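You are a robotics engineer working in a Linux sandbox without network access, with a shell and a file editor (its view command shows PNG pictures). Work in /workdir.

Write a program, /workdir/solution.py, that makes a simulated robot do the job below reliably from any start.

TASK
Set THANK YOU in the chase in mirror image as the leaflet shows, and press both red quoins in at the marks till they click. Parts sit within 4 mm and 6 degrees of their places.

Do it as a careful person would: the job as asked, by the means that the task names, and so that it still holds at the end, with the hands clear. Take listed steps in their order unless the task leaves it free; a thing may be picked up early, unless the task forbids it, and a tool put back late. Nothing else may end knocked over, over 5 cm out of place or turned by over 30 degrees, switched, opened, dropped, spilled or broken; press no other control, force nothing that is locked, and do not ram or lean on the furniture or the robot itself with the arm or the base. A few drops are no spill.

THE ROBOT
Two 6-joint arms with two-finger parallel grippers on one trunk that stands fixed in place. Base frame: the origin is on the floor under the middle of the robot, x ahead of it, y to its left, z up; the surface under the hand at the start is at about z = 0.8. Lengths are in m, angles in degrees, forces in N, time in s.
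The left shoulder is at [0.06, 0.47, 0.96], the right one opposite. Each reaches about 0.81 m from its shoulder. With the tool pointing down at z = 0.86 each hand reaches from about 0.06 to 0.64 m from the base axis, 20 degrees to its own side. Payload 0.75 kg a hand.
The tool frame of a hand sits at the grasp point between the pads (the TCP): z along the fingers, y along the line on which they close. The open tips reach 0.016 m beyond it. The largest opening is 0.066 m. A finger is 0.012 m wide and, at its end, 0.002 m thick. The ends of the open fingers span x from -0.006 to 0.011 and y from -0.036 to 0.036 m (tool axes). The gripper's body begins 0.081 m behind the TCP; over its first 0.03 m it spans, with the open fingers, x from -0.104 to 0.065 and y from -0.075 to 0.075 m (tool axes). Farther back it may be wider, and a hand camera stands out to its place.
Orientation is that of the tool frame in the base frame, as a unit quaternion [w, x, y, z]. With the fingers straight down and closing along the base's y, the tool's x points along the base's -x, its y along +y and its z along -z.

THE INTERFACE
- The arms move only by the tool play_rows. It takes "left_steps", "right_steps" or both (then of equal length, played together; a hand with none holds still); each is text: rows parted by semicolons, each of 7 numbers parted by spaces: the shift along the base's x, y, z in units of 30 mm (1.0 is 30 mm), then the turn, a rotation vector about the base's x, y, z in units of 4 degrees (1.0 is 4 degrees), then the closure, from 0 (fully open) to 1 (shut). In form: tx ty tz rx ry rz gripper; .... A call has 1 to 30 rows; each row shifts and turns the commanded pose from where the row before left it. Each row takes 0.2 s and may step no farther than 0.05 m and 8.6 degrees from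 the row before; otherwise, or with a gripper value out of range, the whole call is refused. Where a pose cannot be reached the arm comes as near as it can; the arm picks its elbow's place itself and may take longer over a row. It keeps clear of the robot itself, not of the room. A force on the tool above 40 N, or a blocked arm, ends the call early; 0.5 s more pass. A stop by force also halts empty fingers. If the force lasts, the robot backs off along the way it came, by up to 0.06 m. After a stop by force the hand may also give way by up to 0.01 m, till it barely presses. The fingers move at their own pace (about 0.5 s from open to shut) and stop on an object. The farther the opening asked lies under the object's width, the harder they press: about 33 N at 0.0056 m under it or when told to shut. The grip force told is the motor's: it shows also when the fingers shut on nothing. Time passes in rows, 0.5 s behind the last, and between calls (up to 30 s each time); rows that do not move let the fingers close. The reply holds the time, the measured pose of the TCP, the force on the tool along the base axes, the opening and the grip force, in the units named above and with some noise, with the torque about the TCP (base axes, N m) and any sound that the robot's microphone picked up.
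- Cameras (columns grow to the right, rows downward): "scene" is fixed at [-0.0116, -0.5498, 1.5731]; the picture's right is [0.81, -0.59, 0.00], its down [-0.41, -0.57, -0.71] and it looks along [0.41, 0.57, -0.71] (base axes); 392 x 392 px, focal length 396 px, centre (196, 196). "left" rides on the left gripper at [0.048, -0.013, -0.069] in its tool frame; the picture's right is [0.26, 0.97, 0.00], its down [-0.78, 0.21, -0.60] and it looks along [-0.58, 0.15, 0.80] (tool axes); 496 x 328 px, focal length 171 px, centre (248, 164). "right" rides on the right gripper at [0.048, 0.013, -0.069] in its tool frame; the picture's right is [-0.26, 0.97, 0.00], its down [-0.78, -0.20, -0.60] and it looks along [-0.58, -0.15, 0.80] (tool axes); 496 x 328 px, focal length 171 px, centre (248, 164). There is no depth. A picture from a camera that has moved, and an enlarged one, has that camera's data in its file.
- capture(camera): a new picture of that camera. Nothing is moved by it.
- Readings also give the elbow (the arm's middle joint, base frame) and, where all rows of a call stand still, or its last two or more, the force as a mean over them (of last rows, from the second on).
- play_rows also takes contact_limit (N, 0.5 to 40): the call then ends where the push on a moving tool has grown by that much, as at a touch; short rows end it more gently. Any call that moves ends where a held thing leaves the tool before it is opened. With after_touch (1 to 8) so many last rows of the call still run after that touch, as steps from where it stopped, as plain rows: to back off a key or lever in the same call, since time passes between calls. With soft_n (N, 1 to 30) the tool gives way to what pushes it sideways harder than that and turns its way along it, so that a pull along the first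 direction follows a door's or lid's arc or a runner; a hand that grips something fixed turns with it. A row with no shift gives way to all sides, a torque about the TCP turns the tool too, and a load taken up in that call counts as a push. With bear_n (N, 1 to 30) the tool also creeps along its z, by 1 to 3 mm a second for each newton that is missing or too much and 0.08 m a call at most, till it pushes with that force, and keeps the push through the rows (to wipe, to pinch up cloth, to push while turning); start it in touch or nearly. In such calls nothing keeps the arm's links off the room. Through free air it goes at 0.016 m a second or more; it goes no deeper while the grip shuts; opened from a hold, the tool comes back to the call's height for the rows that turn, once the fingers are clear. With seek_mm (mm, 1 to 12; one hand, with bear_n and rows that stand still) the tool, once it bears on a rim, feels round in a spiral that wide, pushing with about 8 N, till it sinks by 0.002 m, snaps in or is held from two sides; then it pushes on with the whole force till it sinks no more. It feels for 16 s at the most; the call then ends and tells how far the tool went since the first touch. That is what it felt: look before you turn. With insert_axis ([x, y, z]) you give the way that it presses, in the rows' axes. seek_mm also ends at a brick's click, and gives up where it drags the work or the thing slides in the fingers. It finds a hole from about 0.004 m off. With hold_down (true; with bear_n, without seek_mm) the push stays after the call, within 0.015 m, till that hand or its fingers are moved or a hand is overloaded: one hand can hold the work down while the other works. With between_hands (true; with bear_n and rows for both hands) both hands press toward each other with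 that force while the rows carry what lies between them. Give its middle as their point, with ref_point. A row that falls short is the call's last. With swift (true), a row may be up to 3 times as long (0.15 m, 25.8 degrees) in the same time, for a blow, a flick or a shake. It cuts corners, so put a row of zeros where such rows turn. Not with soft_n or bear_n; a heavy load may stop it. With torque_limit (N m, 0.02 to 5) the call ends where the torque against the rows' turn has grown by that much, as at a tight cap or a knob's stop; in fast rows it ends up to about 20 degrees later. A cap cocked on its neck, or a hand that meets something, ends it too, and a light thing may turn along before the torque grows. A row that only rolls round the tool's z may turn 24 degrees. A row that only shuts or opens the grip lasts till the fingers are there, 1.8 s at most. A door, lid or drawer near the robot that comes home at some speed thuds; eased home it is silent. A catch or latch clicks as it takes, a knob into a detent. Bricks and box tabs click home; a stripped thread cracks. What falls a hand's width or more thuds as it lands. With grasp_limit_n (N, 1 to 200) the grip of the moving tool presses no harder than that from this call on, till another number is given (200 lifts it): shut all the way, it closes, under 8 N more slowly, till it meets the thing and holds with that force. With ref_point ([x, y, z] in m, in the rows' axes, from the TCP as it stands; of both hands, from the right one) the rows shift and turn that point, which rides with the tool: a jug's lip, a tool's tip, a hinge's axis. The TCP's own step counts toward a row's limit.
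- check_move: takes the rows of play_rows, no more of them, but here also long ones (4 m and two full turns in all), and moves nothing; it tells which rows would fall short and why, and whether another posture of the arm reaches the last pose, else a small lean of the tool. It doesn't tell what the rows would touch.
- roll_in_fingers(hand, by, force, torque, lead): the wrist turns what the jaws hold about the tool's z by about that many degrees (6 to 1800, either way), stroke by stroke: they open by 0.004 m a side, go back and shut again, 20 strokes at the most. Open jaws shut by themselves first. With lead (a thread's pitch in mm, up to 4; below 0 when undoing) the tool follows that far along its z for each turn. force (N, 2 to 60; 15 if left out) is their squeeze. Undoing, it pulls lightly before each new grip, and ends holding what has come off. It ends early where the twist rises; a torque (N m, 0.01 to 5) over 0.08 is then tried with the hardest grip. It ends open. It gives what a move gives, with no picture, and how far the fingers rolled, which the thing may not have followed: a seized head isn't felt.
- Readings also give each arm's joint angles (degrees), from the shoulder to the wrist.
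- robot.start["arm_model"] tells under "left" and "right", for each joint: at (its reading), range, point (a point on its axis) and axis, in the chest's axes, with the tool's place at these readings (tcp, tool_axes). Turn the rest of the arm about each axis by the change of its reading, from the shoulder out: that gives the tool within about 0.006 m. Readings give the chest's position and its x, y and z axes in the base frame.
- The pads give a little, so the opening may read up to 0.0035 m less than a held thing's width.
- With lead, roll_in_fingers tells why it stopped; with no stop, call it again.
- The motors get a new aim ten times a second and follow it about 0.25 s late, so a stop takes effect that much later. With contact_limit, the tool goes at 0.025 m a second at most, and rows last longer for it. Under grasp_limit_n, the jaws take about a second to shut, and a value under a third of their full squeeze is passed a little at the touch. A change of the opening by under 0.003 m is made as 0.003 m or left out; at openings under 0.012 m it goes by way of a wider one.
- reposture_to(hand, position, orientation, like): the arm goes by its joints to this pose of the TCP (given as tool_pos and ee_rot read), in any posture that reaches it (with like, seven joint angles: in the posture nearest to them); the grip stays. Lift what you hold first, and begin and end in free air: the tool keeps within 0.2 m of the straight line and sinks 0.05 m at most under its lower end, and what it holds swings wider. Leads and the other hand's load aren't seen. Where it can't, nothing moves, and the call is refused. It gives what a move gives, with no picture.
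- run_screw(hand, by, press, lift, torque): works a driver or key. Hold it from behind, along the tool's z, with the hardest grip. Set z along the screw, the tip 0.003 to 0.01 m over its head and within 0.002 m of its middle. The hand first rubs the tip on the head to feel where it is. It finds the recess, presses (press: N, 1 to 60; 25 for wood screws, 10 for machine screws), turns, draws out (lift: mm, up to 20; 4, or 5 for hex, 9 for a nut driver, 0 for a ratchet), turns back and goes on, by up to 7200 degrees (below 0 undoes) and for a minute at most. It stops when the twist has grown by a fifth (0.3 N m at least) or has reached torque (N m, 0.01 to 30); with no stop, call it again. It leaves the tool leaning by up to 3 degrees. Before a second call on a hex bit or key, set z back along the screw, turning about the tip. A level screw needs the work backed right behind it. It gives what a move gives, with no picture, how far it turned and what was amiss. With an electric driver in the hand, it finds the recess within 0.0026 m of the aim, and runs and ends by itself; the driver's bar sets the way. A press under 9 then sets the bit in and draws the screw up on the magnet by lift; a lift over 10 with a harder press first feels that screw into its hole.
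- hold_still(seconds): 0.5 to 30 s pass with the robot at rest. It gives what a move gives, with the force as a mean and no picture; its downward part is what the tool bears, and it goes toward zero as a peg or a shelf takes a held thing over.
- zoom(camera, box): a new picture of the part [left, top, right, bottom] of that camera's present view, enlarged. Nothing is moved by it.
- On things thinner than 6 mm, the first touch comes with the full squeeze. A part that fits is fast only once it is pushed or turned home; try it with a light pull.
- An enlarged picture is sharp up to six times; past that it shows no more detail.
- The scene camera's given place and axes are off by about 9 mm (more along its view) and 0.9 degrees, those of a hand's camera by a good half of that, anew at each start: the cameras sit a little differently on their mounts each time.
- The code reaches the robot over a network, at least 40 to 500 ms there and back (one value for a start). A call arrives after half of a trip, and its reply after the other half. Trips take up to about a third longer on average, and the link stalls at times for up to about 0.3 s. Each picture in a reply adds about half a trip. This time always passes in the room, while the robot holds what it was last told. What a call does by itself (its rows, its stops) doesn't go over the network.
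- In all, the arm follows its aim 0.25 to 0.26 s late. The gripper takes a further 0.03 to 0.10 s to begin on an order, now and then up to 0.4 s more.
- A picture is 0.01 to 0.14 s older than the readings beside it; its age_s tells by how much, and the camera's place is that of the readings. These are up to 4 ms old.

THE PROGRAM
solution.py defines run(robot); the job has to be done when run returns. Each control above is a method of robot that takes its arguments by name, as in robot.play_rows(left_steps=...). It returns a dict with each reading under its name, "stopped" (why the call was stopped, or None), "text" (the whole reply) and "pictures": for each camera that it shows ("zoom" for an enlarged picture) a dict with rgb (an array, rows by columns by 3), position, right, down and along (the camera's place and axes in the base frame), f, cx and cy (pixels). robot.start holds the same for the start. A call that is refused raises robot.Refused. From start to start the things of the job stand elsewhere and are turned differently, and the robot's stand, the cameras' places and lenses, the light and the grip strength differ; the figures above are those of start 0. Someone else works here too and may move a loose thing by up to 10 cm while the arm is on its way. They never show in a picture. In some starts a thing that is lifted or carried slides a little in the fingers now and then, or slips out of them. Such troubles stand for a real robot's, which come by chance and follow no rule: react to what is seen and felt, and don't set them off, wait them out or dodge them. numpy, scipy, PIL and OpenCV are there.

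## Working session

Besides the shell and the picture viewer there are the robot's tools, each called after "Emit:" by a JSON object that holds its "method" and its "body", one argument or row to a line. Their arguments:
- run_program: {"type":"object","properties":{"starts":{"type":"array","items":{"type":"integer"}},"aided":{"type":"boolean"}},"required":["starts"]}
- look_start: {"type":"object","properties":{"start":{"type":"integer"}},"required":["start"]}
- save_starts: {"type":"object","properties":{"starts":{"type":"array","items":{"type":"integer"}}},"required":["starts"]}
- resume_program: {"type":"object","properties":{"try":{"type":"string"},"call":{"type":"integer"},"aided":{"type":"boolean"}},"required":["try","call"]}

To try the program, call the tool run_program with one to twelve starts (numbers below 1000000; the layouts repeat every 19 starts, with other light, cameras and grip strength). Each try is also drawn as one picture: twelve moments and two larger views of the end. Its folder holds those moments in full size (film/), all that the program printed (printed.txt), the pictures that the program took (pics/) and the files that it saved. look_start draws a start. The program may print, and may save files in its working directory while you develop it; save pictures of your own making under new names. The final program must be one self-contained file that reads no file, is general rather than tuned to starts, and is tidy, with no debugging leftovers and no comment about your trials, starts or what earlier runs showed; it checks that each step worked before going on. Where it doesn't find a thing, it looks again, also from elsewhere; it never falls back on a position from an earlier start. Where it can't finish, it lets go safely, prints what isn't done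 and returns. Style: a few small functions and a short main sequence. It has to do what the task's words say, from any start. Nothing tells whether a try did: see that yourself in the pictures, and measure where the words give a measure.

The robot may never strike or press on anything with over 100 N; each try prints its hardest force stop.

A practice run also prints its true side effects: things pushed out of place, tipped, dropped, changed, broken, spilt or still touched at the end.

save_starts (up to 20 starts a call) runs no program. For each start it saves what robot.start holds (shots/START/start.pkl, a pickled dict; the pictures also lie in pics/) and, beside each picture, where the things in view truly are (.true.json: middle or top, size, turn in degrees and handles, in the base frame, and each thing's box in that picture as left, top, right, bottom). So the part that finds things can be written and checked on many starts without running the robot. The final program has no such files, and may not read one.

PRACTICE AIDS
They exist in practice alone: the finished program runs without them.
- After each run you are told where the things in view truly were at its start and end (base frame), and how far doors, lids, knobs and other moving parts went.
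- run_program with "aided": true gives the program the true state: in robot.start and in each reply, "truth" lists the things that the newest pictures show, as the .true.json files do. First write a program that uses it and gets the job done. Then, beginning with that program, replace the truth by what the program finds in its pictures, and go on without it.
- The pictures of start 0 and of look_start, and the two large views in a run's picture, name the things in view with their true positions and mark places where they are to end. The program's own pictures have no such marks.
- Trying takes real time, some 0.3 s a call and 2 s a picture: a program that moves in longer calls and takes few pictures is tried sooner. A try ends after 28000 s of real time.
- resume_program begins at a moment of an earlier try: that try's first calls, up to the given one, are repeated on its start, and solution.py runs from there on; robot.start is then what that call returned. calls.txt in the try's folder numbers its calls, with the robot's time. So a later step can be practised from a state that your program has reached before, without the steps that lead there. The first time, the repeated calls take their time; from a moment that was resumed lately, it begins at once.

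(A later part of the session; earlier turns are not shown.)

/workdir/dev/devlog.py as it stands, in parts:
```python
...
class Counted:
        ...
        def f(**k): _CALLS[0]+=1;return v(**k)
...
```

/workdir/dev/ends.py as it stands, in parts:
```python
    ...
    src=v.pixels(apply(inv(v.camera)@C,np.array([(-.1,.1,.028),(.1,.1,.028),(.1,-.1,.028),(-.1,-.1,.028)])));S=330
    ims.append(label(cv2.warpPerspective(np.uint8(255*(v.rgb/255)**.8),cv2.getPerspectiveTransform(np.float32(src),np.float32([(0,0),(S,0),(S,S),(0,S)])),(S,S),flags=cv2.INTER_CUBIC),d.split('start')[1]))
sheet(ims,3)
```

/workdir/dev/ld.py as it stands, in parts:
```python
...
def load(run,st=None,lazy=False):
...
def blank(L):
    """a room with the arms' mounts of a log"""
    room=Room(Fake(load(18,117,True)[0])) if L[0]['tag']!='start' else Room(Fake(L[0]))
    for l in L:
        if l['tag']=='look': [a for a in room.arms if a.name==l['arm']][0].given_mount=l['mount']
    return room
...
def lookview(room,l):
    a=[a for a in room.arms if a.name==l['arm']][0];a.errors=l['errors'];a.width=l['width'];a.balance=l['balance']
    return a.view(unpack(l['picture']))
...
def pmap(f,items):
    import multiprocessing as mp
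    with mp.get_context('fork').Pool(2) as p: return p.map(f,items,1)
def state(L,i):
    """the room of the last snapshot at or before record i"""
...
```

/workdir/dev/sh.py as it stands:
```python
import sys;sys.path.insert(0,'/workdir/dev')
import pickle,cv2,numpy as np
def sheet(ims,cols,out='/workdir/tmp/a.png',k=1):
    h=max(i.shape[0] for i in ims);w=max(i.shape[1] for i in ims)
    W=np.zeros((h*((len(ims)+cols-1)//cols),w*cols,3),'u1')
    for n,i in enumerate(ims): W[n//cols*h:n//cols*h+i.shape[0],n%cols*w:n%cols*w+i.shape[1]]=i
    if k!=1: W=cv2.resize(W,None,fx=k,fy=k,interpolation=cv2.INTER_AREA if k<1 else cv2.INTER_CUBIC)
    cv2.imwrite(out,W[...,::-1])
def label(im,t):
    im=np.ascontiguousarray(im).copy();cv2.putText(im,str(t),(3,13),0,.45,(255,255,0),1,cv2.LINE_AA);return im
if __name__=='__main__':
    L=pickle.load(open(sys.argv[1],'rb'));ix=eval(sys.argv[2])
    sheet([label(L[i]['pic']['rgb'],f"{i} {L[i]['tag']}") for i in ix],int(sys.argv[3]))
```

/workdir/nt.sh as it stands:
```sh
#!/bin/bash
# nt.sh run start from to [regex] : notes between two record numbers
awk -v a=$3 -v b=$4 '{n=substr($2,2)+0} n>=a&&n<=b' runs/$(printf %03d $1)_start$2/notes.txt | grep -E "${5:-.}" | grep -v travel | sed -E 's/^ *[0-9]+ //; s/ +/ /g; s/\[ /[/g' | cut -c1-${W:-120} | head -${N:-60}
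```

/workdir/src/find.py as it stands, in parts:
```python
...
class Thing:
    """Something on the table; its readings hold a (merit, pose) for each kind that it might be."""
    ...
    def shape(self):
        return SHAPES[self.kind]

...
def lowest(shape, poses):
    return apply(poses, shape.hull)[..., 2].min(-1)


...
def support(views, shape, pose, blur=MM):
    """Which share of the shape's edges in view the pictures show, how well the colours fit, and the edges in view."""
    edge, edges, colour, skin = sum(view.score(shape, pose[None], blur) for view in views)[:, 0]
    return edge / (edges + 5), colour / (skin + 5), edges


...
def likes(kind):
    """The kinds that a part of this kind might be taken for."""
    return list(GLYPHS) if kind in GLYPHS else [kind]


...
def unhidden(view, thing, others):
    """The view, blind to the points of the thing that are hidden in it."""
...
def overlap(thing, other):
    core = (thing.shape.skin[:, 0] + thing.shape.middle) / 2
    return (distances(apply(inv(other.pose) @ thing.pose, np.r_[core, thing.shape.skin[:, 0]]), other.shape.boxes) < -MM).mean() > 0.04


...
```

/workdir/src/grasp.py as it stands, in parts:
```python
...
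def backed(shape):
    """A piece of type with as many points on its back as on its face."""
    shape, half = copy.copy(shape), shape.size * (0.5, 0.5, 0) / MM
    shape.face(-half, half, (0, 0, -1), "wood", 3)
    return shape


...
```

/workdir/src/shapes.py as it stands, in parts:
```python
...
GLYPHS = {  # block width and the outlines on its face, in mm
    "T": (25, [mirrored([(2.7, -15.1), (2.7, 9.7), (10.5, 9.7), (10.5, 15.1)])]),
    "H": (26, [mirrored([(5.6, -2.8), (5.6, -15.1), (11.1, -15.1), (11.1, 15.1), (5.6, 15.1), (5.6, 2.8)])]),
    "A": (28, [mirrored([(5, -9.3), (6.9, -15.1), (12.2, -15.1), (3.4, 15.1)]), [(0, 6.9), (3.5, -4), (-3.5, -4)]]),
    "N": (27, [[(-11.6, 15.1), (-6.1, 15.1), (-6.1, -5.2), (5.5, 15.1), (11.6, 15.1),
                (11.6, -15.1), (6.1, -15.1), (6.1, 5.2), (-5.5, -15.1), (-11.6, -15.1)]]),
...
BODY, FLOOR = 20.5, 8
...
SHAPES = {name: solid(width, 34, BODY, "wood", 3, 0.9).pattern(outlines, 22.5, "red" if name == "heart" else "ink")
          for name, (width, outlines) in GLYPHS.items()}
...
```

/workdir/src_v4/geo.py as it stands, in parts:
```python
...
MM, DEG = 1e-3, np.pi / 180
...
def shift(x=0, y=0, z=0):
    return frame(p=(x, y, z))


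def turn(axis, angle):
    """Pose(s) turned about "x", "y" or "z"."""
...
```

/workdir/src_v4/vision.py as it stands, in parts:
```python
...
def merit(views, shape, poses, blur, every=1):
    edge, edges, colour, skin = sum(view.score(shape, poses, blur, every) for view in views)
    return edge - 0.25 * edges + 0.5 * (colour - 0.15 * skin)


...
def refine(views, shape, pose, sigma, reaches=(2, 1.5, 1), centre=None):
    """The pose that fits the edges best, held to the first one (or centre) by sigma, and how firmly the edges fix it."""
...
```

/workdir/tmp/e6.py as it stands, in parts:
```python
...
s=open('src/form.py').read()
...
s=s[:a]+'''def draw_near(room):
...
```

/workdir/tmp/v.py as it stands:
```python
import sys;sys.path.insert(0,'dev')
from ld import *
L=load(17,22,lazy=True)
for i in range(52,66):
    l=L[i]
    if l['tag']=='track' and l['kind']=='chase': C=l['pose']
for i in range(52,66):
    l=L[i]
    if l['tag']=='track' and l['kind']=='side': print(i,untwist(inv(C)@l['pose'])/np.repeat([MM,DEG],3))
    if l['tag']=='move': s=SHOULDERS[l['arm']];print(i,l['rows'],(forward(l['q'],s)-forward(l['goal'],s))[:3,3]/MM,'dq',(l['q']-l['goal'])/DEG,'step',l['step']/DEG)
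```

```bash
cd /workdir && cat dev/devlog.py; cat dev/ld.py; cat dev/v.py; cat src/calib.py
```

```text
import pickle,time,traceback,base64,zlib
np.set_printoptions(precision=4,suppress=True,linewidth=200)
_T0=time.time();_LOG=None;_TXT=None;_N=[0];_CALLS=[0];_PART=[0]
def record(tag,**kw):
    global _LOG
    if _LOG is None or _LOG.tell()>3e7: _LOG=open('log%s.pkl'%(_PART[0] or ''),'wb');_PART[0]+=1
    def pack(v):
        if isinstance(v,dict) and 'rgb' in v and not isinstance(v['rgb'],bytes): return dict(v,rgb=cv2.imencode('.png',np.asarray(v['rgb'],'u1'))[1].tobytes())
        if isinstance(v,(list,tuple)): return [pack(a) for a in v]
        return v
    pickle.dump(dict(tag=tag,t=time.time()-_T0,call=_CALLS[0],**{k:pack(v) for k,v in kw.items()}),_LOG);_LOG.flush();_N[0]+=1
def note(*a):
    global _TXT
    if _TXT is None: _TXT=open('notes.txt','w')
    f=lambda v:'%.3f'%v if isinstance(v,(float,np.floating)) else '('+' '.join(f(x) for x in v)+')' if isinstance(v,(tuple,list)) else str(v)
    _TXT.write('%5.0f #%d '%(time.time()-_T0,_N[0])+' '.join(f(v) for v in a)+'\n');_TXT.flush()
class Counted:
    def __init__(s,robot): s._r=robot
    def __getattr__(s,n):
        v=getattr(s._r,n)
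        if n in('start','Refused'): return v
        def f(**k): _CALLS[0]+=1;return v(**k)
        return f
def snapshot(room):
    T=lambda t:t and {k:v for k,v in vars(t).items() if k!='readings'}
    S=dict(call=_CALLS[0],arms=[{k:v for k,v in vars(a).items() if k not in('robot','reply','held')} for a in room.arms],busy=[a.name for a in room.busy],
           room={k:[T(t) for t in v] if isinstance(v,list) else T(v) for k,v in vars(room).items() if k in 'chase leaflet clutter mats loose placed lost'.split()})
    record('state',S=pickle.dumps(S));note('state at call',_CALLS[0])
def restore(robot,text):
    S=pickle.loads(zlib.decompress(base64.b64decode(text)));room=Room.__new__(Room);room.arms=[];room.astray=False;room.unchecked=None;room.detours=0;_CALLS[0]=S['call']
    def T(d):
        if d: t=Thing(d['kind'],d['pose']);vars(t).update(d);return t
    for d in S['arms']: a=Arm.__new__(Arm);vars(a).update(d,robot=robot,held=None);room.arms.append(a)
    vars(room).update({k:[T(t) for t in v] if isinstance(v,list) else T(v) for k,v in S['room'].items()},busy={a for a in room.arms if a.name in S['busy']})
    return room
def heard(r):
    odd=[l for l in r['text'].split('\n') if l and (not l.startswith(('right','chest','left','time','stops so far')) or 'out of reach' in l) and 'picture' not in l and l!='taken' and 'of its own' not in l]
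    if odd: note('HEARD',odd)
import sys,os;os.environ['OMP_NUM_THREADS']='1';sys.path[:0]=['/workdir/dev','/workdir']
import subprocess,pickle,glob,time
from sh import sheet,label
_M="geo shapes vision find arm room calib survey grasp form".split()
_src=''.join(open(f'/workdir/src/{m}.py').read() for m in _M if os.path.exists(f'/workdir/src/{m}.py'))
_src='\n'.join(l for l in _src.split('\n') if '#DEVIMPORT' not in l)
VERB=[False]
def note(*a):
    if VERB[0]: print(*[('%.2f'%v if isinstance(v,(float,np.floating)) else np.array(v) if isinstance(v,tuple) else v) for v in a])
def record(*a,**k): pass
def heard(r): pass
open('/workdir/tmp/_all%d.py'%os.getpid(),'w').write(_src)
exec(compile(_src,'/workdir/tmp/_all%d.py'%os.getpid(),'exec'))
import atexit;atexit.register(lambda:os.remove('/workdir/tmp/_all%d.py'%os.getpid()))
np.set_printoptions(precision=2,suppress=True,linewidth=200,sign=' ',floatmode='fixed')
def unpack(v):
    if isinstance(v,dict) and isinstance(v.get('rgb'),bytes): return dict(v,rgb=cv2.imdecode(np.frombuffer(v['rgb'],'u1'),1))
    if isinstance(v,list): return [unpack(a) for a in v]
    return v
def load(run,st=None,lazy=False):
    p=run if st is None else '/workdir/runs/%03d_start%d'%(run,st);L=[]
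    for n in sorted(glob.glob(p+'/log*.pkl'),key=lambda n:(len(n),n)):
        f=open(n,'rb')
        while 1:
            try: l=pickle.load(f)
            except Exception: break
            L.append(l if lazy else {k:unpack(v) for k,v in l.items()})
    return L
def blank(L):
    """a room with the arms' mounts of a log"""
    room=Room(Fake(load(18,117,True)[0])) if L[0]['tag']!='start' else Room(Fake(L[0]))
    for l in L:
        if l['tag']=='look': [a for a in room.arms if a.name==l['arm']][0].given_mount=l['mount']
    return room
class Fake:
    def __init__(s,l): s.start=dict(l['start'],pictures=dict(zip(SHOULDERS,unpack(l['pics']))))
def draw(v,items,k=2):
    im=cv2.resize(v.rgb,None,fx=k,fy=k,interpolation=cv2.INTER_CUBIC if k>=1 else cv2.INTER_AREA)
    for it in items:
        s,M=it[:2];col=it[2] if len(it)>2 else (0,255,255)
        P,D,A,B=s.edges.swapaxes(0,1);ok=np.maximum(v.facing(M[None],P,A),v.facing(M[None],P,B))[0]>0
        if s.boxes: ok&=~hidden((inv(M)@v.camera)[:3,3],P,s.boxes)
        if not ok.any(): continue
        u,w,_=v.project(M[None],P[ok])
        for p in np.c_[u[0],w[0]]:
            if abs(p).max()<1e4: cv2.circle(im,tuple(int(a) for a in ((p+.5)*k-.5)*16),12,col,-1,cv2.LINE_AA,4)
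    return im
def kind_of(n):
    w=n.split()
    return {'letter':w[1].upper(),'heart':'heart','long':'side','diamond':'border','pale':'spacer','printing':'chase'}[w[0]]
def lookview(room,l):
    a=[a for a in room.arms if a.name==l['arm']][0];a.errors=l['errors'];a.width=l['width'];a.balance=l['balance']
    return a.view(unpack(l['picture']))
DS={l:((14,38+l) if l<12 else (15,38+l)) for l in range(19)};DS[10]=(15,67)
WANT={'left':list('THANKYOU')+['heart']*2+['quoin']*2,'right':['side']*2+['border']*2+['spacer']*3+['blue']}
def dataset(lay,h):
    L=load(*DS[lay],lazy=True);room=Room(Fake(L[0]));set_chase(room,[l for l in L if l['tag']=='cal'][0]['chase'])
    vs=[lookview(room,l) for l in L if l['tag']=='look' and l['arm']==h];tr={}
    for T in [L[0]['start']['truth']]+[l['truth'] for l in L if l['tag']=='truth']:
        for t in T:
            n=t['name'];k='blue' if 'blue' in n else 'quoin' if 'quoin' in n else kind_of(n)
            tr[k,round(t['centre'][0],2),round(t['centre'][1],2)]=dict(t,kind=k)
    tr=list(tr.values());tr=[t for i,t in enumerate(tr) if not any(u['kind']==t['kind'] and norm(np.subtract(u['centre'],t['centre']))<.005 for u in tr[:i])]
    return room,[a for a in room.arms if a.name==h][0],vs,[t for t in tr if t['kind'] in WANT[h]]
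def pmap(f,items):
    import multiprocessing as mp
    with mp.get_context('fork').Pool(2) as p: return p.map(f,items,1)
def state(L,i):
    """the room of the last snapshot at or before record i"""
    import base64,zlib
    while L[i]['tag']!='state': i-=1
    S=pickle.loads(L[i]['S']);room=blank(L)
    def T(d):
        if d: t=Thing(d['kind'],d['pose']);vars(t).update(d);return t
    for a,d in zip(room.arms,S['arms']): vars(a).update(d)
    vars(room).update({k:[T(t) for t in v] if isinstance(v,list) else T(v) for k,v in S['room'].items()})
    return room
def chase_at(L,i):
    while not(L[i]['tag']=='track' and L[i]['kind']=='chase'): i-=1
    return L[i]['pose']
# v.py run start cols k idx... : the look at or before each record number, with the tracks that follow it (idx+'p': plain)
from ld import *
L=load(int(sys.argv[1]),int(sys.argv[2]),lazy=True);room=blank(L);ims=[];k=float(sys.argv[4])
for a in sys.argv[5:]:
    plain=a.endswith('p');i=min(int(a.rstrip('p')),len(L)-1)
    while L[i]['tag']!='look': i-=1
    v=lookview(room,L[i]);items=[];j=i+1;txt=f'#{i} {L[i]["arm"][0]}'
    v.rgb=np.uint8(255*(v.rgb/255)**.75)
    while j<len(L) and L[j]['tag']=='track':
        t=L[j];th=Thing(t['kind'],t['pose']);sh=copy.copy(th.shape);sh.edges=sh.edges[unhidden(v,th,[Thing(*o) for o in t['others']]).edges]
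        items.append((sh,t['pose'],(0,255,255) if t['kind']!='chase' else (0,255,0)));txt+=' %s %.2f'%(t['kind'],t['support'][0]);j+=1
    if not plain: v.rgb[v.free==0]//=np.uint8((1,1,2))
    ims.append(label(draw(v,[] if plain else items,k),txt))
sheet(ims,int(sys.argv[3]))
from room import *  #DEVIMPORT


# ---------------------------------------------------------------- the chase, and calibration on it

def polish(views, shape, poses, scatter, rounds=3, count=12):
    """Fits the edges again and again from poses scattered round the best one so far."""
    for _ in range(rounds):
        poses = np.array([refine(views, shape, pose, 10 * MM * shape.lever, (4, 3, 2))[0] for pose in poses])
        poses = jiggled(shape, poses[[merit(views, shape, poses, MM).argmax()]], scatter * shape.lever, count)[0]
    return poses[0]


def spot_chase(view, place, radius):
    """Searches a picture for the chase round a place; gives its pose, or None."""
    shape, count = SHAPES["chase"], 12000
    poses = frame(p=place + RNG.uniform(-1, 1, (count, 3)) * (radius, radius, 0.015)) @ turn("z", RNG.uniform(0, 2 * np.pi, count))
    poses = poses @ twist(RNG.normal(size=(count, 6)) * (0, 0, 0, 0.04, 0.04, 0))
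    merits = np.concatenate([merit([view], shape, part, 8 * MM, 5) + 0.3 * view.score(shape, part, 8 * MM, 9)[1] for part in np.array_split(poses, 12)])
    poses, merits = climb([view], shape, poses[np.argsort(-merits)[:40]], (8, 6, 6, 4, 4))
    poses = (poses[np.argsort(-merits)[:5], None] @ turn("z", np.arange(4) * np.pi / 2)).reshape(-1, 4, 4)
    poses, merits = climb([view], shape, poses, (4, 3, 3, 2, 2), every=2)
    pose = polish([view], shape, poses[np.argsort(-merits)[:8]], 3 * MM)
    edges, _, seen = support([view], shape, pose)
    note("chase", view.camera[:3, 3], pose[:3, 3], support([view], shape, pose))  #DEV
    return pose if edges > 0.45 and seen > 0.25 * len(shape.edges) else None


def flat(pose, height=TABLE):
    return shift(*pose[:2, 3], height) @ turn("z", np.arctan2(pose[1, 0], pose[0, 0]))


def set_chase(room, pose):
    room.chase = Thing("chase", flat(pose))
    if not room.leaflet:
        room.leaflet = Thing("leaflet", shift(pose[0, 3] + 0.12, pose[1, 3] - 0.26, TABLE + 5 * MM) @ turn("z", -np.pi / 2) @ turn("x", 64 * DEG))


def find_chase(room):
    place, views = np.array([0.45, 0.05, TABLE]), []
    for arm in room.arms * 3:
        room.face(arm, spread(place[:2] - 0.2, place[:2] + 0.2, TABLE), views, 0.36)
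        views.append(arm.view(arm.picture(WIDE), 6 * MM))
        pose = spot_chase(views[-1], place, 0.22)
        if pose is not None:
            return set_chase(room, pose)
    raise Failure("the chase was not found")


def see_fingers(arm, pictures):
    """The tool's pose in its camera's axes, from the outline of the open fingers."""
    blend = np.mean([picture["rgb"] for picture in pictures], (0, 3))
    dark = np.percentile(blend[240:], 30) + 15
    shape = SHAPES["fingers"]
    views = [View(dict(pictures[0], rgb=np.dstack([blend.clip(dark, dark + 50)] * 3)), arm.given_mount)]
    poses = jiggled(shape, np.eye(4)[None], np.r_[[6 * MM] * 3, [0.3 * DEG] * 3], 20000)[0]
    poses = poses[np.argsort(-merit(views, shape, poses, 1.5 * MM))[:30]]
    poses, _ = climb(views, shape, poses, (2, 1.4, 1, 1, 0.7, 0.5), every=1, free=np.repeat([1, 0.1], 3))
    fits = [refine(views, shape, pose, np.r_[[5 * MM] * 3, [1 * DEG] * 3], (1.5, 1, 1)) for pose in poses]
    pose, firmness = max(fits, key=lambda fit: merit(views, shape, fit[0][None], 0.3 * MM)[0])
    note("fingers", untwist(pose) / np.repeat([MM, DEG], 3), support(views, shape, pose, 0.3 * MM))  #DEV
    return inv(arm.given_mount) @ pose, firmness


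def fit_errors(room, sights):
    """Joint and mount errors of both arms, and the chase's pose, that explain the sights; gives each one's misfit."""
    sigma = np.r_[np.tile(np.r_[np.array([1, 0.8, 0.8, 2.2, 2, 2.2]) * DEG, 3 * MM, 3 * MM, 5 * MM, [0.45 * DEG] * 3], 2), 1, 1, 1]
    floor = np.diag(np.repeat([0.3 * MM, 0.05 * DEG], 3) ** 2)
    weights = [np.linalg.cholesky(inv(inv(firmness + np.eye(6)) + floor)).T for *_, firmness in sights]

    def misfits(x):
        for i, arm in enumerate(room.arms):
            arm.errors = (x * sigma)[12 * i:12 * i + 12]
        chase = shift(x[24], x[25]) @ room.chase.pose @ turn("z", x[26])
        return np.array([weight @ untwist(inv(arm.mount @ seen) @ (np.eye(4) if q is None else inv(forward(q + arm.errors[:6], arm.shoulder)) @ chase))
                         for (arm, q, seen, _), weight in zip(sights, weights)])

    x = np.zeros(27)
    for scale in (100, 30, 10, 5, 3, 3):
        r = misfits(x)
        trust = np.repeat(1 / (1 + (r ** 2).mean(1) / scale ** 2), 6)
        J = np.array([(misfits(x + step) - r).ravel() / 1e-5 * trust for step in np.eye(27) * 1e-5]).T
        x -= np.linalg.solve(J.T @ J + np.eye(27), J.T @ (trust * r.ravel()) + x)
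    r = misfits(x)
    set_chase(room, shift(x[24], x[25]) @ room.chase.pose @ turn("z", x[26]))
    return np.sqrt((r ** 2).mean(1))


def balance_colours(arm, views, chase):
    """Sets the camera's colour cast and brightness from the grey frame of the chase."""
    grey = chase.shape.skin[chase.shape.colour == COLOURS.index("iron"), 0]
    logs = []
    for view in views:
        uv = view.pixels(apply(inv(view.camera) @ chase.pose, grey))[None]
        logs += list(view.sample(view.log, uv)[view.sample(view.free, uv) > 0.99])
    logs = np.array(logs)
    arm.balance = arm.balance + np.median(logs - logs[:, 1:2], 0) + np.percentile(logs[:, 1], 30) - 4.25


def solve_calibration(room, shots):
    shape, fingers, sights = SHAPES["chase"], [], []
    for arm in room.arms:
        fingers.append((arm, None, *see_fingers(arm, [picture for a, picture in shots if a is arm])))
        arm.errors = np.r_[arm.errors[:6], untwist(inv(fingers[-1][2] @ arm.given_mount))]
    for again in (False, True):
        sights = []
        for arm, picture in shots:
            view = arm.view(picture)
            pose = room.chase.pose if again else spot_chase(view, room.chase.pose[:3, 3], 0.06)
            if pose is not None:
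                pose, firmness = refine([view], shape, pose, 0.01 * shape.lever, (3, 2, 2))
                sights += [(arm, arm.angles(picture), inv(view.camera) @ pose, firmness)] * int(support([view], shape, pose)[0] > 0.45)
        misfit = fit_errors(room, sights + fingers)
        note("misfit", misfit)  #DEV
    good = [sum(a is arm and m < 2.5 for (a, *_), m in zip(sights, misfit)) for arm in room.arms]
    return min(good) >= 5 and misfit[-2:].max() < 4


def calibrate(room):
    """Looks at the chase from several sides with both hands until the looks agree."""
    for _ in range(3):
        find_chase(room)
        shots = []
        for arm in room.arms:
            views = []
            for roll, distance in [(0, 0.26), (70, 0.2), (150, 0.26), (110, 0.18), (-70, 0.26), (-150, 0.2)]:
                room.face(arm, apply(room.chase.pose, spread((-0.09, -0.09), (0.09, 0.09), 0.018)), views, distance, roll * DEG)
                shots.append((arm, arm.picture(WIDE)))
                views.append(arm.view(shots[-1][1]))
        record("shots", shots=[(a.name, p) for a, p in shots], chase=room.chase.pose)  #DEV
        if solve_calibration(room, shots):
            for arm in room.arms:
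                balance_colours(arm, [arm.view(picture) for a, picture in shots if a is arm], room.chase)
            return
    raise Failure("the cameras could not be calibrated")
```

```bash
cd /workdir && N=80 W=170 ./nt.sh 34 240 0 99999 'gather|=====|spacer|blue' | grep -v "^.*plan" | head -70
```

```text
#43 gather missing () unsure ()
#43 gather missing () unsure ()
#43 gather missing () unsure ()
#43 gather missing () unsure ()
#60 gather missing () unsure ()
#60 gather missing () unsure ()
#60 gather missing () unsure ()
#60 gather missing () unsure ()
#61 ===== side 0
#118 ===== side 1
#163 ===== border 2
#199 ===== spacer 3
#202 track spacer [0.4 -0.4 0. -0.1 -0.1 -0.1] 0.780 gain [1.] 
#204 clasp spacer 10.400 [-1.4 0.1 0.7 -0.3 -0.2 0.1]
#207 track spacer [-0. 0.4 -0.6 -0.1 0.3 -0. ] 0.668 gain [2. -22. -11. -16. -28.] 
#215 track spacer [0. 0.4 0.9 -0.3 0.1 -0.2] 0.701 gain [2. -17. -3. -3. -35.] 
#222 track spacer [0. 0.3 0.2 -0.1 0.6 -0.2] 0.703 gain [0. -38. -18. -4. -18.] 
#223 inserted spacer (3.142 0.057 10) rise -0.075 1.603 [-0.6 2.2 3.4 0.2 0.6 -0.6]
#233 track spacer [-0.6 1.1 0.3 0.3 0.1 -0.2] 0.693 gain [1. -11. -24. -17. -38. -48. -59. -95. -33. -62. -117.] 
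#234 placed spacer [-0.6 1.1 0.3 0.3 0.1 -0.2] 0.693 
#235 ===== T 4
#261 ===== H 5
#286 ===== A 6
#311 ===== N 7
#336 ===== K 8
#379 ===== spacer 9
#383 track spacer [0. 27.9 1.6 -1.1 0.1 0.1] 0.431 gain [25.] JUMP1
#387 track spacer [0.7 -0. -0. -0. 0. -0. ] 0.638 gain [0.] 
#389 clasp spacer 10.400 [0.2 -1.2 -0.3 -9.9 0. -0.2]
#392 track spacer [-0. -0. -0.3 0.1 -0.2 0.2] 0.408 gain [11. -2. 3. -2. -10.] 
#400 track spacer [2.5 -0.1 1.4 0.1 -2.4 0.2] 0.551 gain [12. -43. -6. 1. -39.] 
#407 track spacer [-0.3 -0.3 -1.7 0.1 -1.9 -0.5] 0.538 gain [14. -30. -8. -2. -30.] 
#408 inserted spacer (0 0.072 15) rise -4.644 0.527 [1.7 1. 1.2 0.3 -2.2 -0.5]
#414 track spacer [0. -0.3 3.2 0. 1.3 -0.4] 0.604 gain [2. -37. -28. 1. -24.] 
#426 track spacer [0.9 -0.8 0.1 0. 0.1 -1.5] 0.709 gain [4. -6. -17. -10. -21. -21. -56. -86. -26. -52. -90.] 
#427 placed spacer [0.9 -0.8 0.1 0. 0.1 -1.5] 0.709 
#428 ===== heart 10
#454 ===== Y 11
#479 ===== O 12
#504 ===== U 13
#529 ===== heart 14
#554 ===== spacer 15
#558 track spacer [8.1 14.1 1.8 5.2 -0. 0.1] 0.555 gain [20.] JUMP1
#562 track spacer [-5.5 -0.2 0.9 -0.1 1.1 0.1] 0.570 gain [-1.] 
#564 clasp spacer 13.000 [-1.1 0.3 0.8 0. -0.3 0.1]
#567 track spacer [-0. 0. -0.6 0.3 -0.4 0.5] 0.524 gain [3. -14. -7. -8. -14.] 
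#575 track spacer [-1.4 0.2 -3.7 0. 0.7 0.4] 0.627 gain [3. -19. -3. -5. -22.] 
#582 track spacer [0.1 0.6 -1.8 -0.3 1.9 0.6] 0.566 gain [6. -9. -9. -2. -10.] 
#583 inserted spacer (0 0.027 15) rise -2.519 0.890 [1.5 0. 2.3 -0.3 1.3 0.6]
#589 track spacer [0.3 0.2 -0.2 -0.1 -0.9 -0. ] 0.582 gain [1. -1. 0. -2. -19.] 
#601 track spacer [0. 1.1 0.2 1. 0.1 -0.5] 0.552 gain [8. -3. -4. -14. -20. -13. -20. 6. -5. 14. 4.] 
#602 placed spacer [0. 1.1 0.2 1. 0.1 -0.5] 0.552 
#603 ===== border 16
#664 ===== blue 17
#667 track blue [53.1 -16.6 1.3 0.6 0.1 9.7] 0.007 gain [22. 29.] JUMP2
#668 TROUBLE the blue part is not where it was
#678 gather missing (blue) unsure ()
#684 gather missing (blue) unsure ()
#690 gather missing (blue) unsure ()
#696 gather missing (blue) unsure ()
#707 gather missing () unsure ()
#707 gather missing () unsure ()
#707 gather missing () unsure ()
#707 gather missing () unsure ()
#710 track blue [1.7 0.2 -0.1 -0.1 0.5 0.2] 0.561 gain [6.] 
#712 clasp blue 1.500 [1.3 -2.2 -3.4 0.3 0.2 0.1]
#713 TROUBLE the fingers missed the blue part
#723 gather missing (blue) unsure ()
#729 gather missing (blue) unsure ()
#735 gather missing (blue) unsure ()
```

```bash
cd /workdir && python3 dev/v.py 34 240 2 1 383 558 562 667 && grep -h "clasp" runs/03[0-4]_start*/notes.txt | awk '{print $4, $5}' | sort | uniq -c | awk '{k=$2; a[k]=a[k]" "$3"x"$1} END{for(k in a) if (k=="spacer"||k=="blue"||k=="side"||k=="border"||k=="quoin") print k":"a[k]}' | sed 's/00x/x/g'
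```

```text
side: 12.9x18 13.0x29 13.1x40 13.2x1 19.2x1
spacer: 10.1x3 10.2x11 10.3x52 10.4x23 10.5x8 10.7x1 13.0x1 18.3x3 18.4x2 18.7x1
quoin: 12.4x3 12.5x16 12.6x15 12.7x21 30.4x2 30.5x15 30.6x12 30.7x10 31.3x1 50.3x2 50.4x1 50.5x8 50.6x4 50.7x4 50.8x1 51.5x1 51.9x1
border: 12.7x1 12.9x3 13.0x32 13.1x31 13.3x1 13.8x1 21.3x1 23.5x2 23.6x6 23.7x1
blue: 1.5x1 12.9x2 13.0x12 13.1x19
```

View /workdir/tmp/a.png

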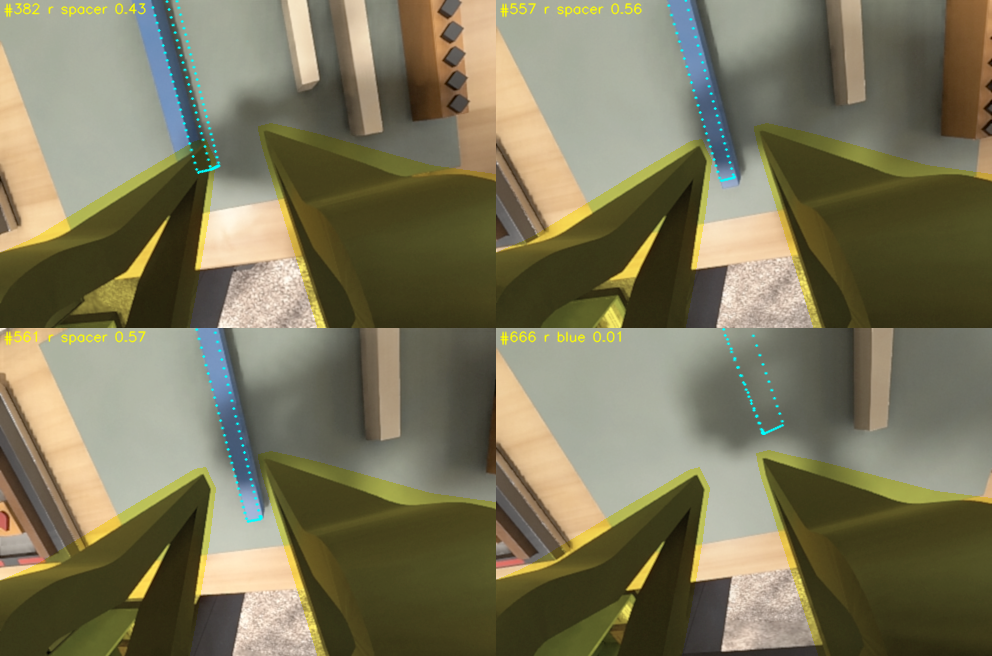

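```bash
cd /workdir && cat > dev/t_col.py <<'E'
from ld import *
def one(p):
    L=load(p,lazy=True);room=blank(L);out=[]
    for i,l in enumerate(L):
        if l['tag']=='track' and l['kind']!='chase' and len(l['cameras'])==1 and sorted(np.round(l['sigma'][:3]*1e4))[1]==25:
            j=i
            while L[j]['tag']!='look': j-=1
            v=lookview(room,L[j]);th=Thing(l['kind'],l['pose']);oth=[Thing(*o) for o in l['others']]
            u=unhidden(v,th,oth);s=support([u],th.shape,th.pose)
            jump=np.argmax([f[1]-15*(k>0) for k,f in enumerate(l['fits'])])>0
            ov=[o.kind for o in oth if o.kind not in('mat','chase','leaflet','clutter') and overlap(th,o)]
            out.append((p.split('/')[-1],i,l['kind'],s[0],s[1],jump,ov))
    return out
R=sum(pmap(one,sorted(glob.glob('/workdir/runs/0%s_start*'%sys.argv[1]))),[])
pickle.dump(R,open('/workdir/tmp/col.pkl','wb'))
for k in ['side','spacer','blue','border','quoin','G']:
    r=[x for x in R if (x[2]==k or k=='G' and x[2] in GLYPHS) and x[3]>(0.42 if x[5] else .28)]
    print(k,len(r),np.percentile([x[4] for x in r],[0,2,10,50]),[(x[0][1:].replace('_start','/'),x[1],round(x[4],2),int(x[5])) for x in sorted(r,key=lambda x:x[4])[:5]])
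print('overlap',[(x[0],x[1],x[2],round(x[3],2),round(x[4],2),x[5],x[6]) for x in R if x[6]])
print('jumps',[(x[0][1:].replace('_start','/'),x[1],x[2],round(x[3],2),round(x[4],2)) for x in R if x[5] and x[3]>.42])
E
time python3 dev/t_col.py '3[0-4]' 2>&1 | sed 's/np.float64//g; s/np.float32//g'
```

```text
side 96 [ 0.57  0.72  0.77  0.82] [('33/220', 126, (0.57), 0), ('33/213', 174, (0.7), 0), ('33/213', 246, (0.72), 0), ('34/240', 122, (0.72), 0), ('33/213', 170, (0.73), 0)]
spacer 92 [-0.88 -0.86  0.49  0.71] [('34/240', 562, (-0.88), 0), ('34/240', 558, (-0.87), 1), ('34/240', 383, (-0.86), 1), ('33/218', 384, (0.37), 0), ('34/229', 364, (0.4), 0)]
blue 34 [ 0.70  0.72  0.81  0.85] [('30/160', 886, (0.7), 0), ('31/175', 744, (0.72), 1), ('31/175', 748, (0.79), 1), ('30/160', 909, (0.81), 0), ('30/160', 882, (0.81), 1)]
border 72 [ 0.06  0.14  0.38  0.69] [('31/144', 627, (0.06), 0), ('33/217', 705, (0.12), 0), ('34/226', 909, (0.16), 0), ('34/226', 905, (0.21), 0), ('32/189', 161, (0.27), 0)]
quoin 179 [ 0.35  0.37  0.40  0.44] [('34/213', 849, (0.35), 0), ('30/147', 858, (0.37), 0), ('33/223', 872, (0.37), 0), ('31/175', 914, (0.37), 0), ('34/213', 835, (0.37), 0)]
G 399 [-0.40 -0.01  0.12  0.67] [('33/223', 519, (-0.4), 0), ('33/223', 515, (-0.09), 0), ('34/229', 527, (-0.06), 0), ('34/213', 553, (-0.04), 0), ('30/150', 459, (-0.04), 0)]
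overlap [('034_start240', 558, 'spacer', (0.5), (-0.87), np.True_, ['blue']), ('034_start240', 562, 'spacer', (0.56), (-0.88), np.False_, ['blue'])]
jumps [('30/160', 771, 'spacer', (0.64), (0.71)), ('30/160', 775, 'spacer', (0.63), (0.68)), ('30/160', 882, 'blue', (0.7), (0.81)), ('31/175', 744, 'blue', (0.49), (0.72)), ('31/175', 748, 'blue', (0.7), (0.79)), ('31/179', 645, 'spacer', (0.49), (0.67)), ('32/206', 153, 'border', (0.57), (0.75)), ('34/240', 383, 'spacer', (0.43), (-0.86)), ('34/240', 558, 'spacer', (0.5), (-0.87))]
real	0m30.913s
user	0m55.196s
sys	0m4.147s
```

```bash
cd /workdir && cat > dev/t_col2.py <<'E'
from ld import *
K=['side','spacer','blue','border']
def one(p):
    L=load(p,lazy=True);room=blank(L);out=[]
    for i,l in enumerate(L):
        if l['tag']=='track' and l['kind'] in K and l['support'][0]>.4 and not ('240' in p and i>380):
            typ='spot' if len(l['cameras'])==1 and sorted(np.round(l['sigma'][:3]*1e4))[1]==25 else 'exam' if abs(l['sigma'][2]-5e-4)<1e-6 and abs(l['sigma'][1]-2e-3)<1e-6 else None
            if not typ: continue
            j=i
            while L[j]['tag']!='look': j-=1
            v=lookview(room,L[j]);v.camera=l['cameras'][-1];oth=[Thing(*o) for o in l['others']];row=[]
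            for k in K:
                th=Thing(k,l['pose']);row.append(support([unhidden(v,th,oth)],th.shape,th.pose)[1])
            out.append((typ,l['kind'],row))
    return out
R=sum(pmap(one,sorted(glob.glob('/workdir/runs/0%s_start*'%sys.argv[1]))),[])
for typ in('spot','exam'):
  for k in K:
    r=np.array([x[2] for x in R if x[0]==typ and x[1]==k]);print(typ,k,len(r),' | '.join('%s %s'%(kk,np.percentile(r[:,j],[0,5,50] if kk==k else [50,95,100])) for j,kk in enumerate(K)))
E
time python3 dev/t_col2.py '3[0-4]'; python3 dev/v.py 33 223 2 1 515p 519p
```

```text
spot side 96 side [ 0.57  0.74  0.82] | spacer [-0.86 -0.69 -0.58] | blue [-0.88 -0.83 -0.81] | border [-0.58 -0.43 -0.33]
spot spacer 89 side [-0.81 -0.61 -0.34] | spacer [ 0.37  0.45  0.71] | blue [-0.88 -0.84 -0.83] | border [-0.84 -0.69 -0.59]
spot blue 33 side [-0.89 -0.85 -0.83] | spacer [-0.88 -0.83 -0.82] | blue [ 0.70  0.76  0.84] | border [-0.93 -0.92 -0.91]
spot border 71 side [-0.26  0.21  0.42] | spacer [-0.83 -0.70 -0.61] | blue [-0.88 -0.82 -0.71] | border [ 0.06  0.24  0.69]
exam side 76 side [ 0.00  0.36  0.75] | spacer [-0.78 -0.29  0.00] | blue [-0.87 -0.33  0.00] | border [-0.51 -0.22  0.00]
exam spacer 112 side [-0.51  0.02  0.41] | spacer [-0.16  0.07  0.61] | blue [-0.88 -0.45  0.00] | border [-0.70 -0.07  0.15]
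exam blue 36 side [-0.70 -0.26  0.08] | spacer [-0.88 -0.56 -0.20] | blue [ 0.07  0.26  0.79] | border [-0.91 -0.65 -0.41]
exam border 71 side [-0.03  0.36  0.57] | spacer [-0.82 -0.41 -0.06] | blue [-0.89 -0.55 -0.16] | border [-0.32 -0.10  0.52]
real	0m24.434s
user	0m44.701s
sys	0m2.672s
```

View /workdir/tmp/a.png

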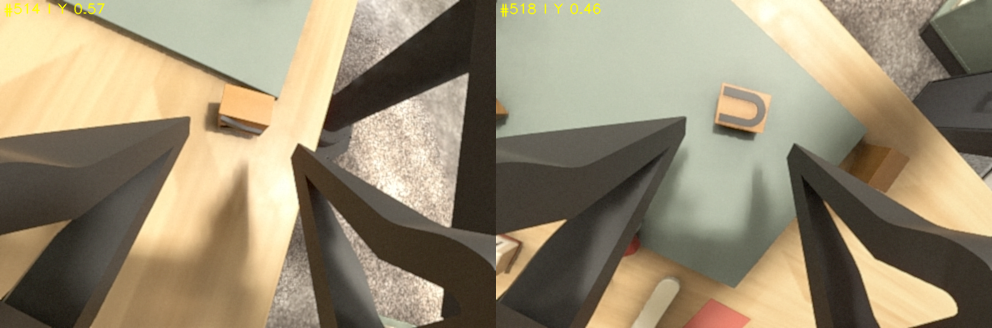

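```bash
cd /workdir && cat > dev/t_col3.py <<'E'
from ld import *
def one(p):
    L=load(p,lazy=True);room=blank(L);out=[]
    for i,l in enumerate(L):
        if l['tag']=='track' and l['support'][0]>.28 and len(l['cameras'])==1:
            js=[j for j in range(i,max(i-9,0),-1) if L[j]['tag']=='look'][:2]
            if not js: continue
            vs=[lookview(room,L[j]) for j in js];v=min(vs,key=lambda v:norm(v.camera-l['cameras'][0]));v.camera=l['cameras'][0]
            th=Thing(l['kind'],l['pose']);s=support([unhidden(v,th,[Thing(*o) for o in l['others']])],th.shape,th.pose)
            out.append((p.split('/')[-1][1:].replace('_start','/'),i,l['kind'],round(float(s[0]),2),round(float(s[1]),2),round(float(l['sigma'][2])*1e3,1)))
    return out
R=sum(pmap(one,sorted(glob.glob('/workdir/runs/0%s_start*'%sys.argv[1]))),[])
print(len(R),'chase',np.percentile([x[4] for x in R if x[2]=='chase'],[0,1,50]));print([x for x in R if x[4]<-.35])
E
time python3 dev/t_col3.py '3[2-4]'
```

```text
3480 chase [-0.27  0.00  0.54]
[('32/199', 508, 'Y', 0.45, -0.43, 0.5), ('33/223', 519, 'Y', 0.46, -0.4, 1.5), ('34/240', 383, 'spacer', 0.43, -0.86, 1.5), ('34/240', 558, 'spacer', 0.5, -0.87, 1.5), ('34/240', 562, 'spacer', 0.56, -0.88, 1.5), ('34/240', 567, 'spacer', 0.53, -0.79, 1.0)]
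real	2m26.919s
user	4m25.082s
sys	0m14.800s
```

```bash
cd /workdir && N=70 W=150 ./nt.sh 34 226 0 99999 '=====|TROUBLE|glyph border|inserted (border|spacer)|slid|placed (border|spacer)|plan border' | tail -n +18
```

```text
#329 ===== N 7
#354 ===== K 8
#397 ===== spacer 9
#422 inserted spacer (0 0.078 15) rise -2.169 2.244 [-0.7 -1.2 2.8 0. 2. 0. ]
#429 slid 2.080 5.599 4.703
#441 placed spacer [-1. -0.1 0.1 0.6 0.1 -0.2] 0.627 
#442 ===== heart 10
#468 ===== Y 11
#493 ===== O 12
#518 ===== U 13
#543 ===== heart 14
#568 ===== spacer 15
#593 inserted spacer (0 0.034 15) rise -1.511 0.764 [0.5 -2.8 2. 0. 1.1 -0.4]
#600 slid 0.308 2.621 1.718
#612 placed spacer [0.2 -1.5 0.3 -0.3 0.1 -0.7] 0.620 
#613 ===== border 16
#613 plan border right hand_over (3.175)
#617 glyph border 29.746 [-1. -0. -1.] -128.746 
#622 plan border right hand_over (3.145)
#633 plan border left insert (0.178)
#649 inserted border (3.142 0.013 15) rise 1.119 1.230 [1.2 -1.1 4. -0.4 0.1 -0.2]
#656 slid -1.969 -1.026 0.000
#668 placed border [0.9 1.2 3.1 1.7 0.3 1. ] 0.354 JUMPED
#668 glyph border 55.323 [97. 0. 97.] -154.323 MISREAD
#677 placed border [1.1 0.9 2.7 -0.6 0. 0.7] 0.348 JUMPED
#677 glyph border 111.034 [255. 0. 255.] -210.034 MISREAD
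#677 TROUBLE the border part does not stand as it should
#677 plan border left hand_over (13.796 inf)
#681 glyph border 86.840 [-59. -0. -58.] -185.840 
#686 plan border left hand_over (3.382)
#697 plan border right insert (0.751)
#713 inserted border (3.142 0.013 15) rise 9.743 11.166 [-0.7 8.1 11.8 0.9 -0.2 1.3]
#714 TROUBLE the border part did not go in
#714 plan border right insert (1.283)
#730 inserted border (3.142 0.013 15) rise 9.731 10.915 [-0.7 8.7 11.5 0.6 -0.2 1. ]
#731 TROUBLE the border part did not go in
#731 plan border right insert (1.862)
#747 inserted border (3.142 0.013 15) rise 8.438 9.916 [-0.8 9.2 10.2 1. -0.4 0.4]
#748 TROUBLE the border part did not go in
#748 plan border right insert (2.445)
#764 inserted border (3.142 0.017 15) rise 6.777 8.250 [-0.9 7.2 9. 1. -0.6 -0.3]
#765 TROUBLE the border part did not go in
#765 plan border right insert (2.878)
#781 inserted border (3.142 0.013 15) rise 8.706 11.064 [0.3 8.8 11. 1.1 -0.8 0.2]
#782 TROUBLE the border part did not go in
#782 plan border right insert (2.837)
#798 inserted border (0 0.013 15) rise 0.546 0.918 [0.8 1.1 3.6 0.1 -0.2 -0.1]
#805 slid 5.710 6.394 2.689
#812 slid 5.582 6.541 2.689
#819 slid 5.051 7.504 2.689
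#820 TROUBLE the border part can't be pushed home
#820 plan border right insert (3.500)
#836 inserted border (0 0.017 15) rise 0.628 3.458 [0.5 2. 4.7 -0.4 -1.1 0.3]
```

```bash
cd /workdir && cat > dev/t_hov.py <<'E'
from ld import *
def one(p):
    L=load(p,lazy=True);room=blank(L);out=[]
    for i,l in enumerate(L):
        if l['tag']=='track' and l['kind'] in [*GLYPHS,'border'] and L[i-1]['tag']=='track' and L[i-1]['kind']=='chase' and len(l['fits'])>=6 and len(l['fits'])<8 and lowest(SHAPES[l['kind']],l['pose'])>0.828:
            js=[j for j in range(i,max(i-9,0),-1) if L[j]['tag']=='look'][:len(l['cameras'])][::-1]
            v=lookview(room,L[js[0]]);v.camera=l['cameras'][0]
            r=state(L,i);part=Thing(l['kind'],l['pose']);pose=l['pose']
            middle = shift(z=BODY * MM / 2)
            turns = middle @ np.array([np.eye(4), turn("y", np.pi), turn("z", np.pi), turn("x", np.pi)]) @ inv(middle)
            others = [o for o in r.loose if o.kind != part.kind and o.kind in likes(part.kind)]
            g = [(o, refine([v], o.shape, pose @ m, MM * o.shape.lever)[0]) for o in [part] + others for m in turns]
            m = [merit([v], backed(o.shape), q[None], 0.7 * MM)[0] for o, q in g]
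            out.append((p.split('/')[-1][1:].replace('_start','/'),i,l['kind'],round(float(m[0])),round(float(max(m)-m[0])),g[np.argmax(m)][0].kind,int(np.argmax(m)%4),round(float(np.sort(m)[-1]-np.sort(m)[-3]))))
    return out
R=sum(pmap(one,sorted(glob.glob('/workdir/runs/0%s_start*'%sys.argv[1]))),[])
print(len(R),np.percentile([x[3] for x in R],[0,2,10,50]));print([x for x in R if x[4]>3])
print([x[3] for x in R if x[2]=='border'])
E
time python3 dev/t_hov.py '3[0-4]'
```

```text
368 [-6.00 11.34 18.70 33.00]
[('31/148', 533, 'heart', 6, 23, 'heart', 3, 23), ('34/226', 641, 'border', -6, 18, 'border', 1, 18)]
[34, 47, 45, 25, 45, 32, 35, 33, 68, 31, 53, 48, 60, 61, 61, 61, 60, 41, 66, 40, 43, 37, 38, 56, 42, 37, 53, 29, 33, 33, 54, 56, 48, 46, 36, 25, 36, 48, 30, 33, 31, 36, 30, 26, 38, 45, 42, 52, 39, 45, 14, 67, 49, 41, 59, 46, -6, 45, 42, 41, 45, 43, 49, 50, 39, 58, 49, 49, 49, 60, 40, 41, 51, 15, 55, 47, 41, 32, 25]
real	0m26.250s
user	0m47.399s
sys	0m2.241s
```

```bash
cd /workdir && python3 dev/v.py 31 148 1 1 533p && cp tmp/a.png tmp/b.png && python3 dev/v.py 34 226 3 1 617p 637p 638p 639p && python3 -c "
import cv2,numpy as np
a=cv2.imread('/workdir/tmp/a.png');b=cv2.imread('/workdir/tmp/b.png');a[-b.shape[0]:,-b.shape[1]:]=b;cv2.imwrite('/workdir/tmp/a.png',a)"; N=20 ./nt.sh 34 226 613 642
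```

```text
#613 state at call 390
#613 ===== border 16
#613 plan border right hand_over (3.175)
#616 track border [-0.1 -0.7 -0.4 -1.6 -0.2 -1.1] 0.506 gain [-0.] 
#617 glyph border 29.746 [-1. -0. -1.] -128.746 
#618 clasp border 23.700 [0.5 0.2 0.4 -0.3 0.1 0.1]
#621 track border [1.3 -1. 2.3 0.5 1.1 -0.5] 0.539 gain [19. -8. -7. -4. -4.] JUMP1
#622 plan border right hand_over (3.145)
#625 track border [-0.4 0.6 -1. 0.1 -0. 0.3] 0.539 gain [1. -12. -5. -11. -16.] 
#630 track border [-0.4 -0.2 -2.2 0.8 0.4 0.1] 0.287 gain [15.] 
#632 clasp border 13.000 [-0.8 -2.2 -1.5 0.1 -0. 0.8]
#633 plan border left insert (0.178)
#635 face right 300 True
#639 track chase [0. 0.7 0.5 0. -0. 0.1] 0.629 gain [2.] 
#640 track chase [-0.2 1.6 0.3 -0. -0.2 -0.3] 0.611 gain [-0.] 
#641 track border [-0.6 -0.2 1.2 0.5 -0.6 -0.3] 0.305 gain [1. -31. -8. -5. -36.] 
```

View /workdir/tmp/a.png

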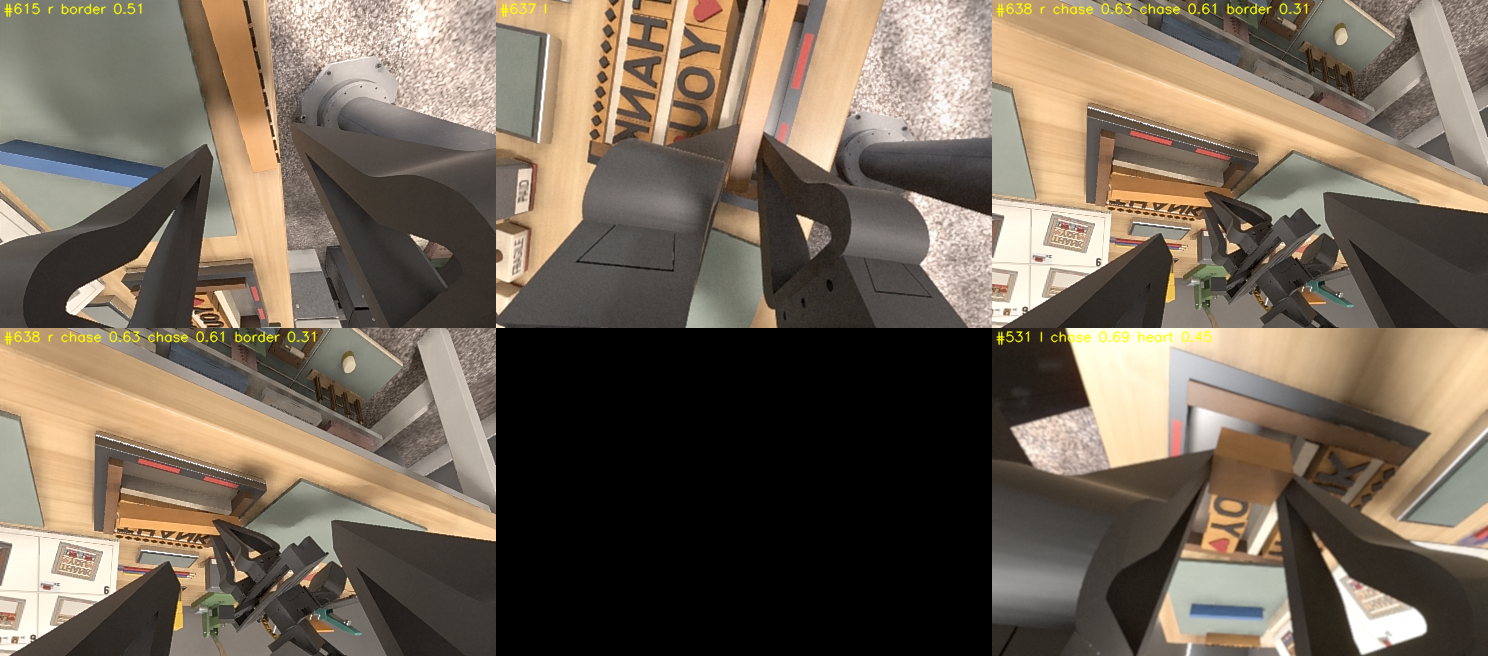

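```bash
cd /workdir && for d in runs/03[0-4]_start*; do echo -n "${d##*start}:"; grep -h TROUBLE $d/notes.txt | sed 's/.*TROUBLE the //; s/ part / /' | grep -E "did not go|pushed home|stand as" | sort | uniq -c | awk '{printf " %s*%s-%s",$1,$2,$NF}'; echo -n "  "; done; echo; for d in runs/03[0-4]_start*; do case $d in *226|*240) continue;; esac; grep -hE "track chase|slid|inserted" $d/notes.txt | awk -v d=${d##*start} '/inserted/{n=0;k=$4} /track chase/{c=$0;sub(/.*chase /,"",c);sub(/\].*/,"",c);if(!f){c1=c};f=1;next} /slid/{n++; s[n]=c1" | "$4" "$5" "$6; if(n>1){print d,k,n,s[n-1],"->",s[n]}} {f=0}' ; done | sed -E 's/ +/ /g' | cut -c1-170 | head -20
```

```text
138:  146: 1*spacer-in  147:  150: 1*blue-in  156:  160:  144: 2*blue-in 4*border-in  148:  152:  154:  175: 2*border-in  179:  189:  193: 7*blue-in  196:  199:  200:  206:  212:  213:  217:  218:  220:  223:  213: 2*border-in 1*spacer-in  226: 8*border-home 5*border-in 1*border-should  228:  229:  235:  240: 1*border-in  
146 spacer 2 [-1.8 1.7 -0. 0.5 -0.1 0.2 | 3.774 5.760 -> [-2.5 2.9 -0.1 0.6 0.2 1. | 3.237 3.899 
156 spacer 2 [-0.7 4.2 1.2 0.3 0.4 1.3 | 6.567 7.263 -> [-2.3 5.1 1.8 0.4 0.2 1.6 | 6.665 7.252 
156 spacer 3 [-2.3 5.1 1.8 0.4 0.2 1.6 | 6.665 7.252 -> [-2.9 -2.4 -1.3 -0.2 -0.3 1.7 | -3.669 -3.083 
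160 spacer 2 [-1.4 1.9 -0.1 0.4 0.1 0.4 | 4.970 6.939 -> [-3.2 3.9 -0.3 0.4 0.2 1.1 | 5.021 5.807 
160 spacer 2 [-2.4 3.9 0.2 0.4 -0. 1.2 | 5.699 6.424 -> [-3.7 5.8 0.2 0.3 -0.1 1.4 | 5.281 6.732 
```

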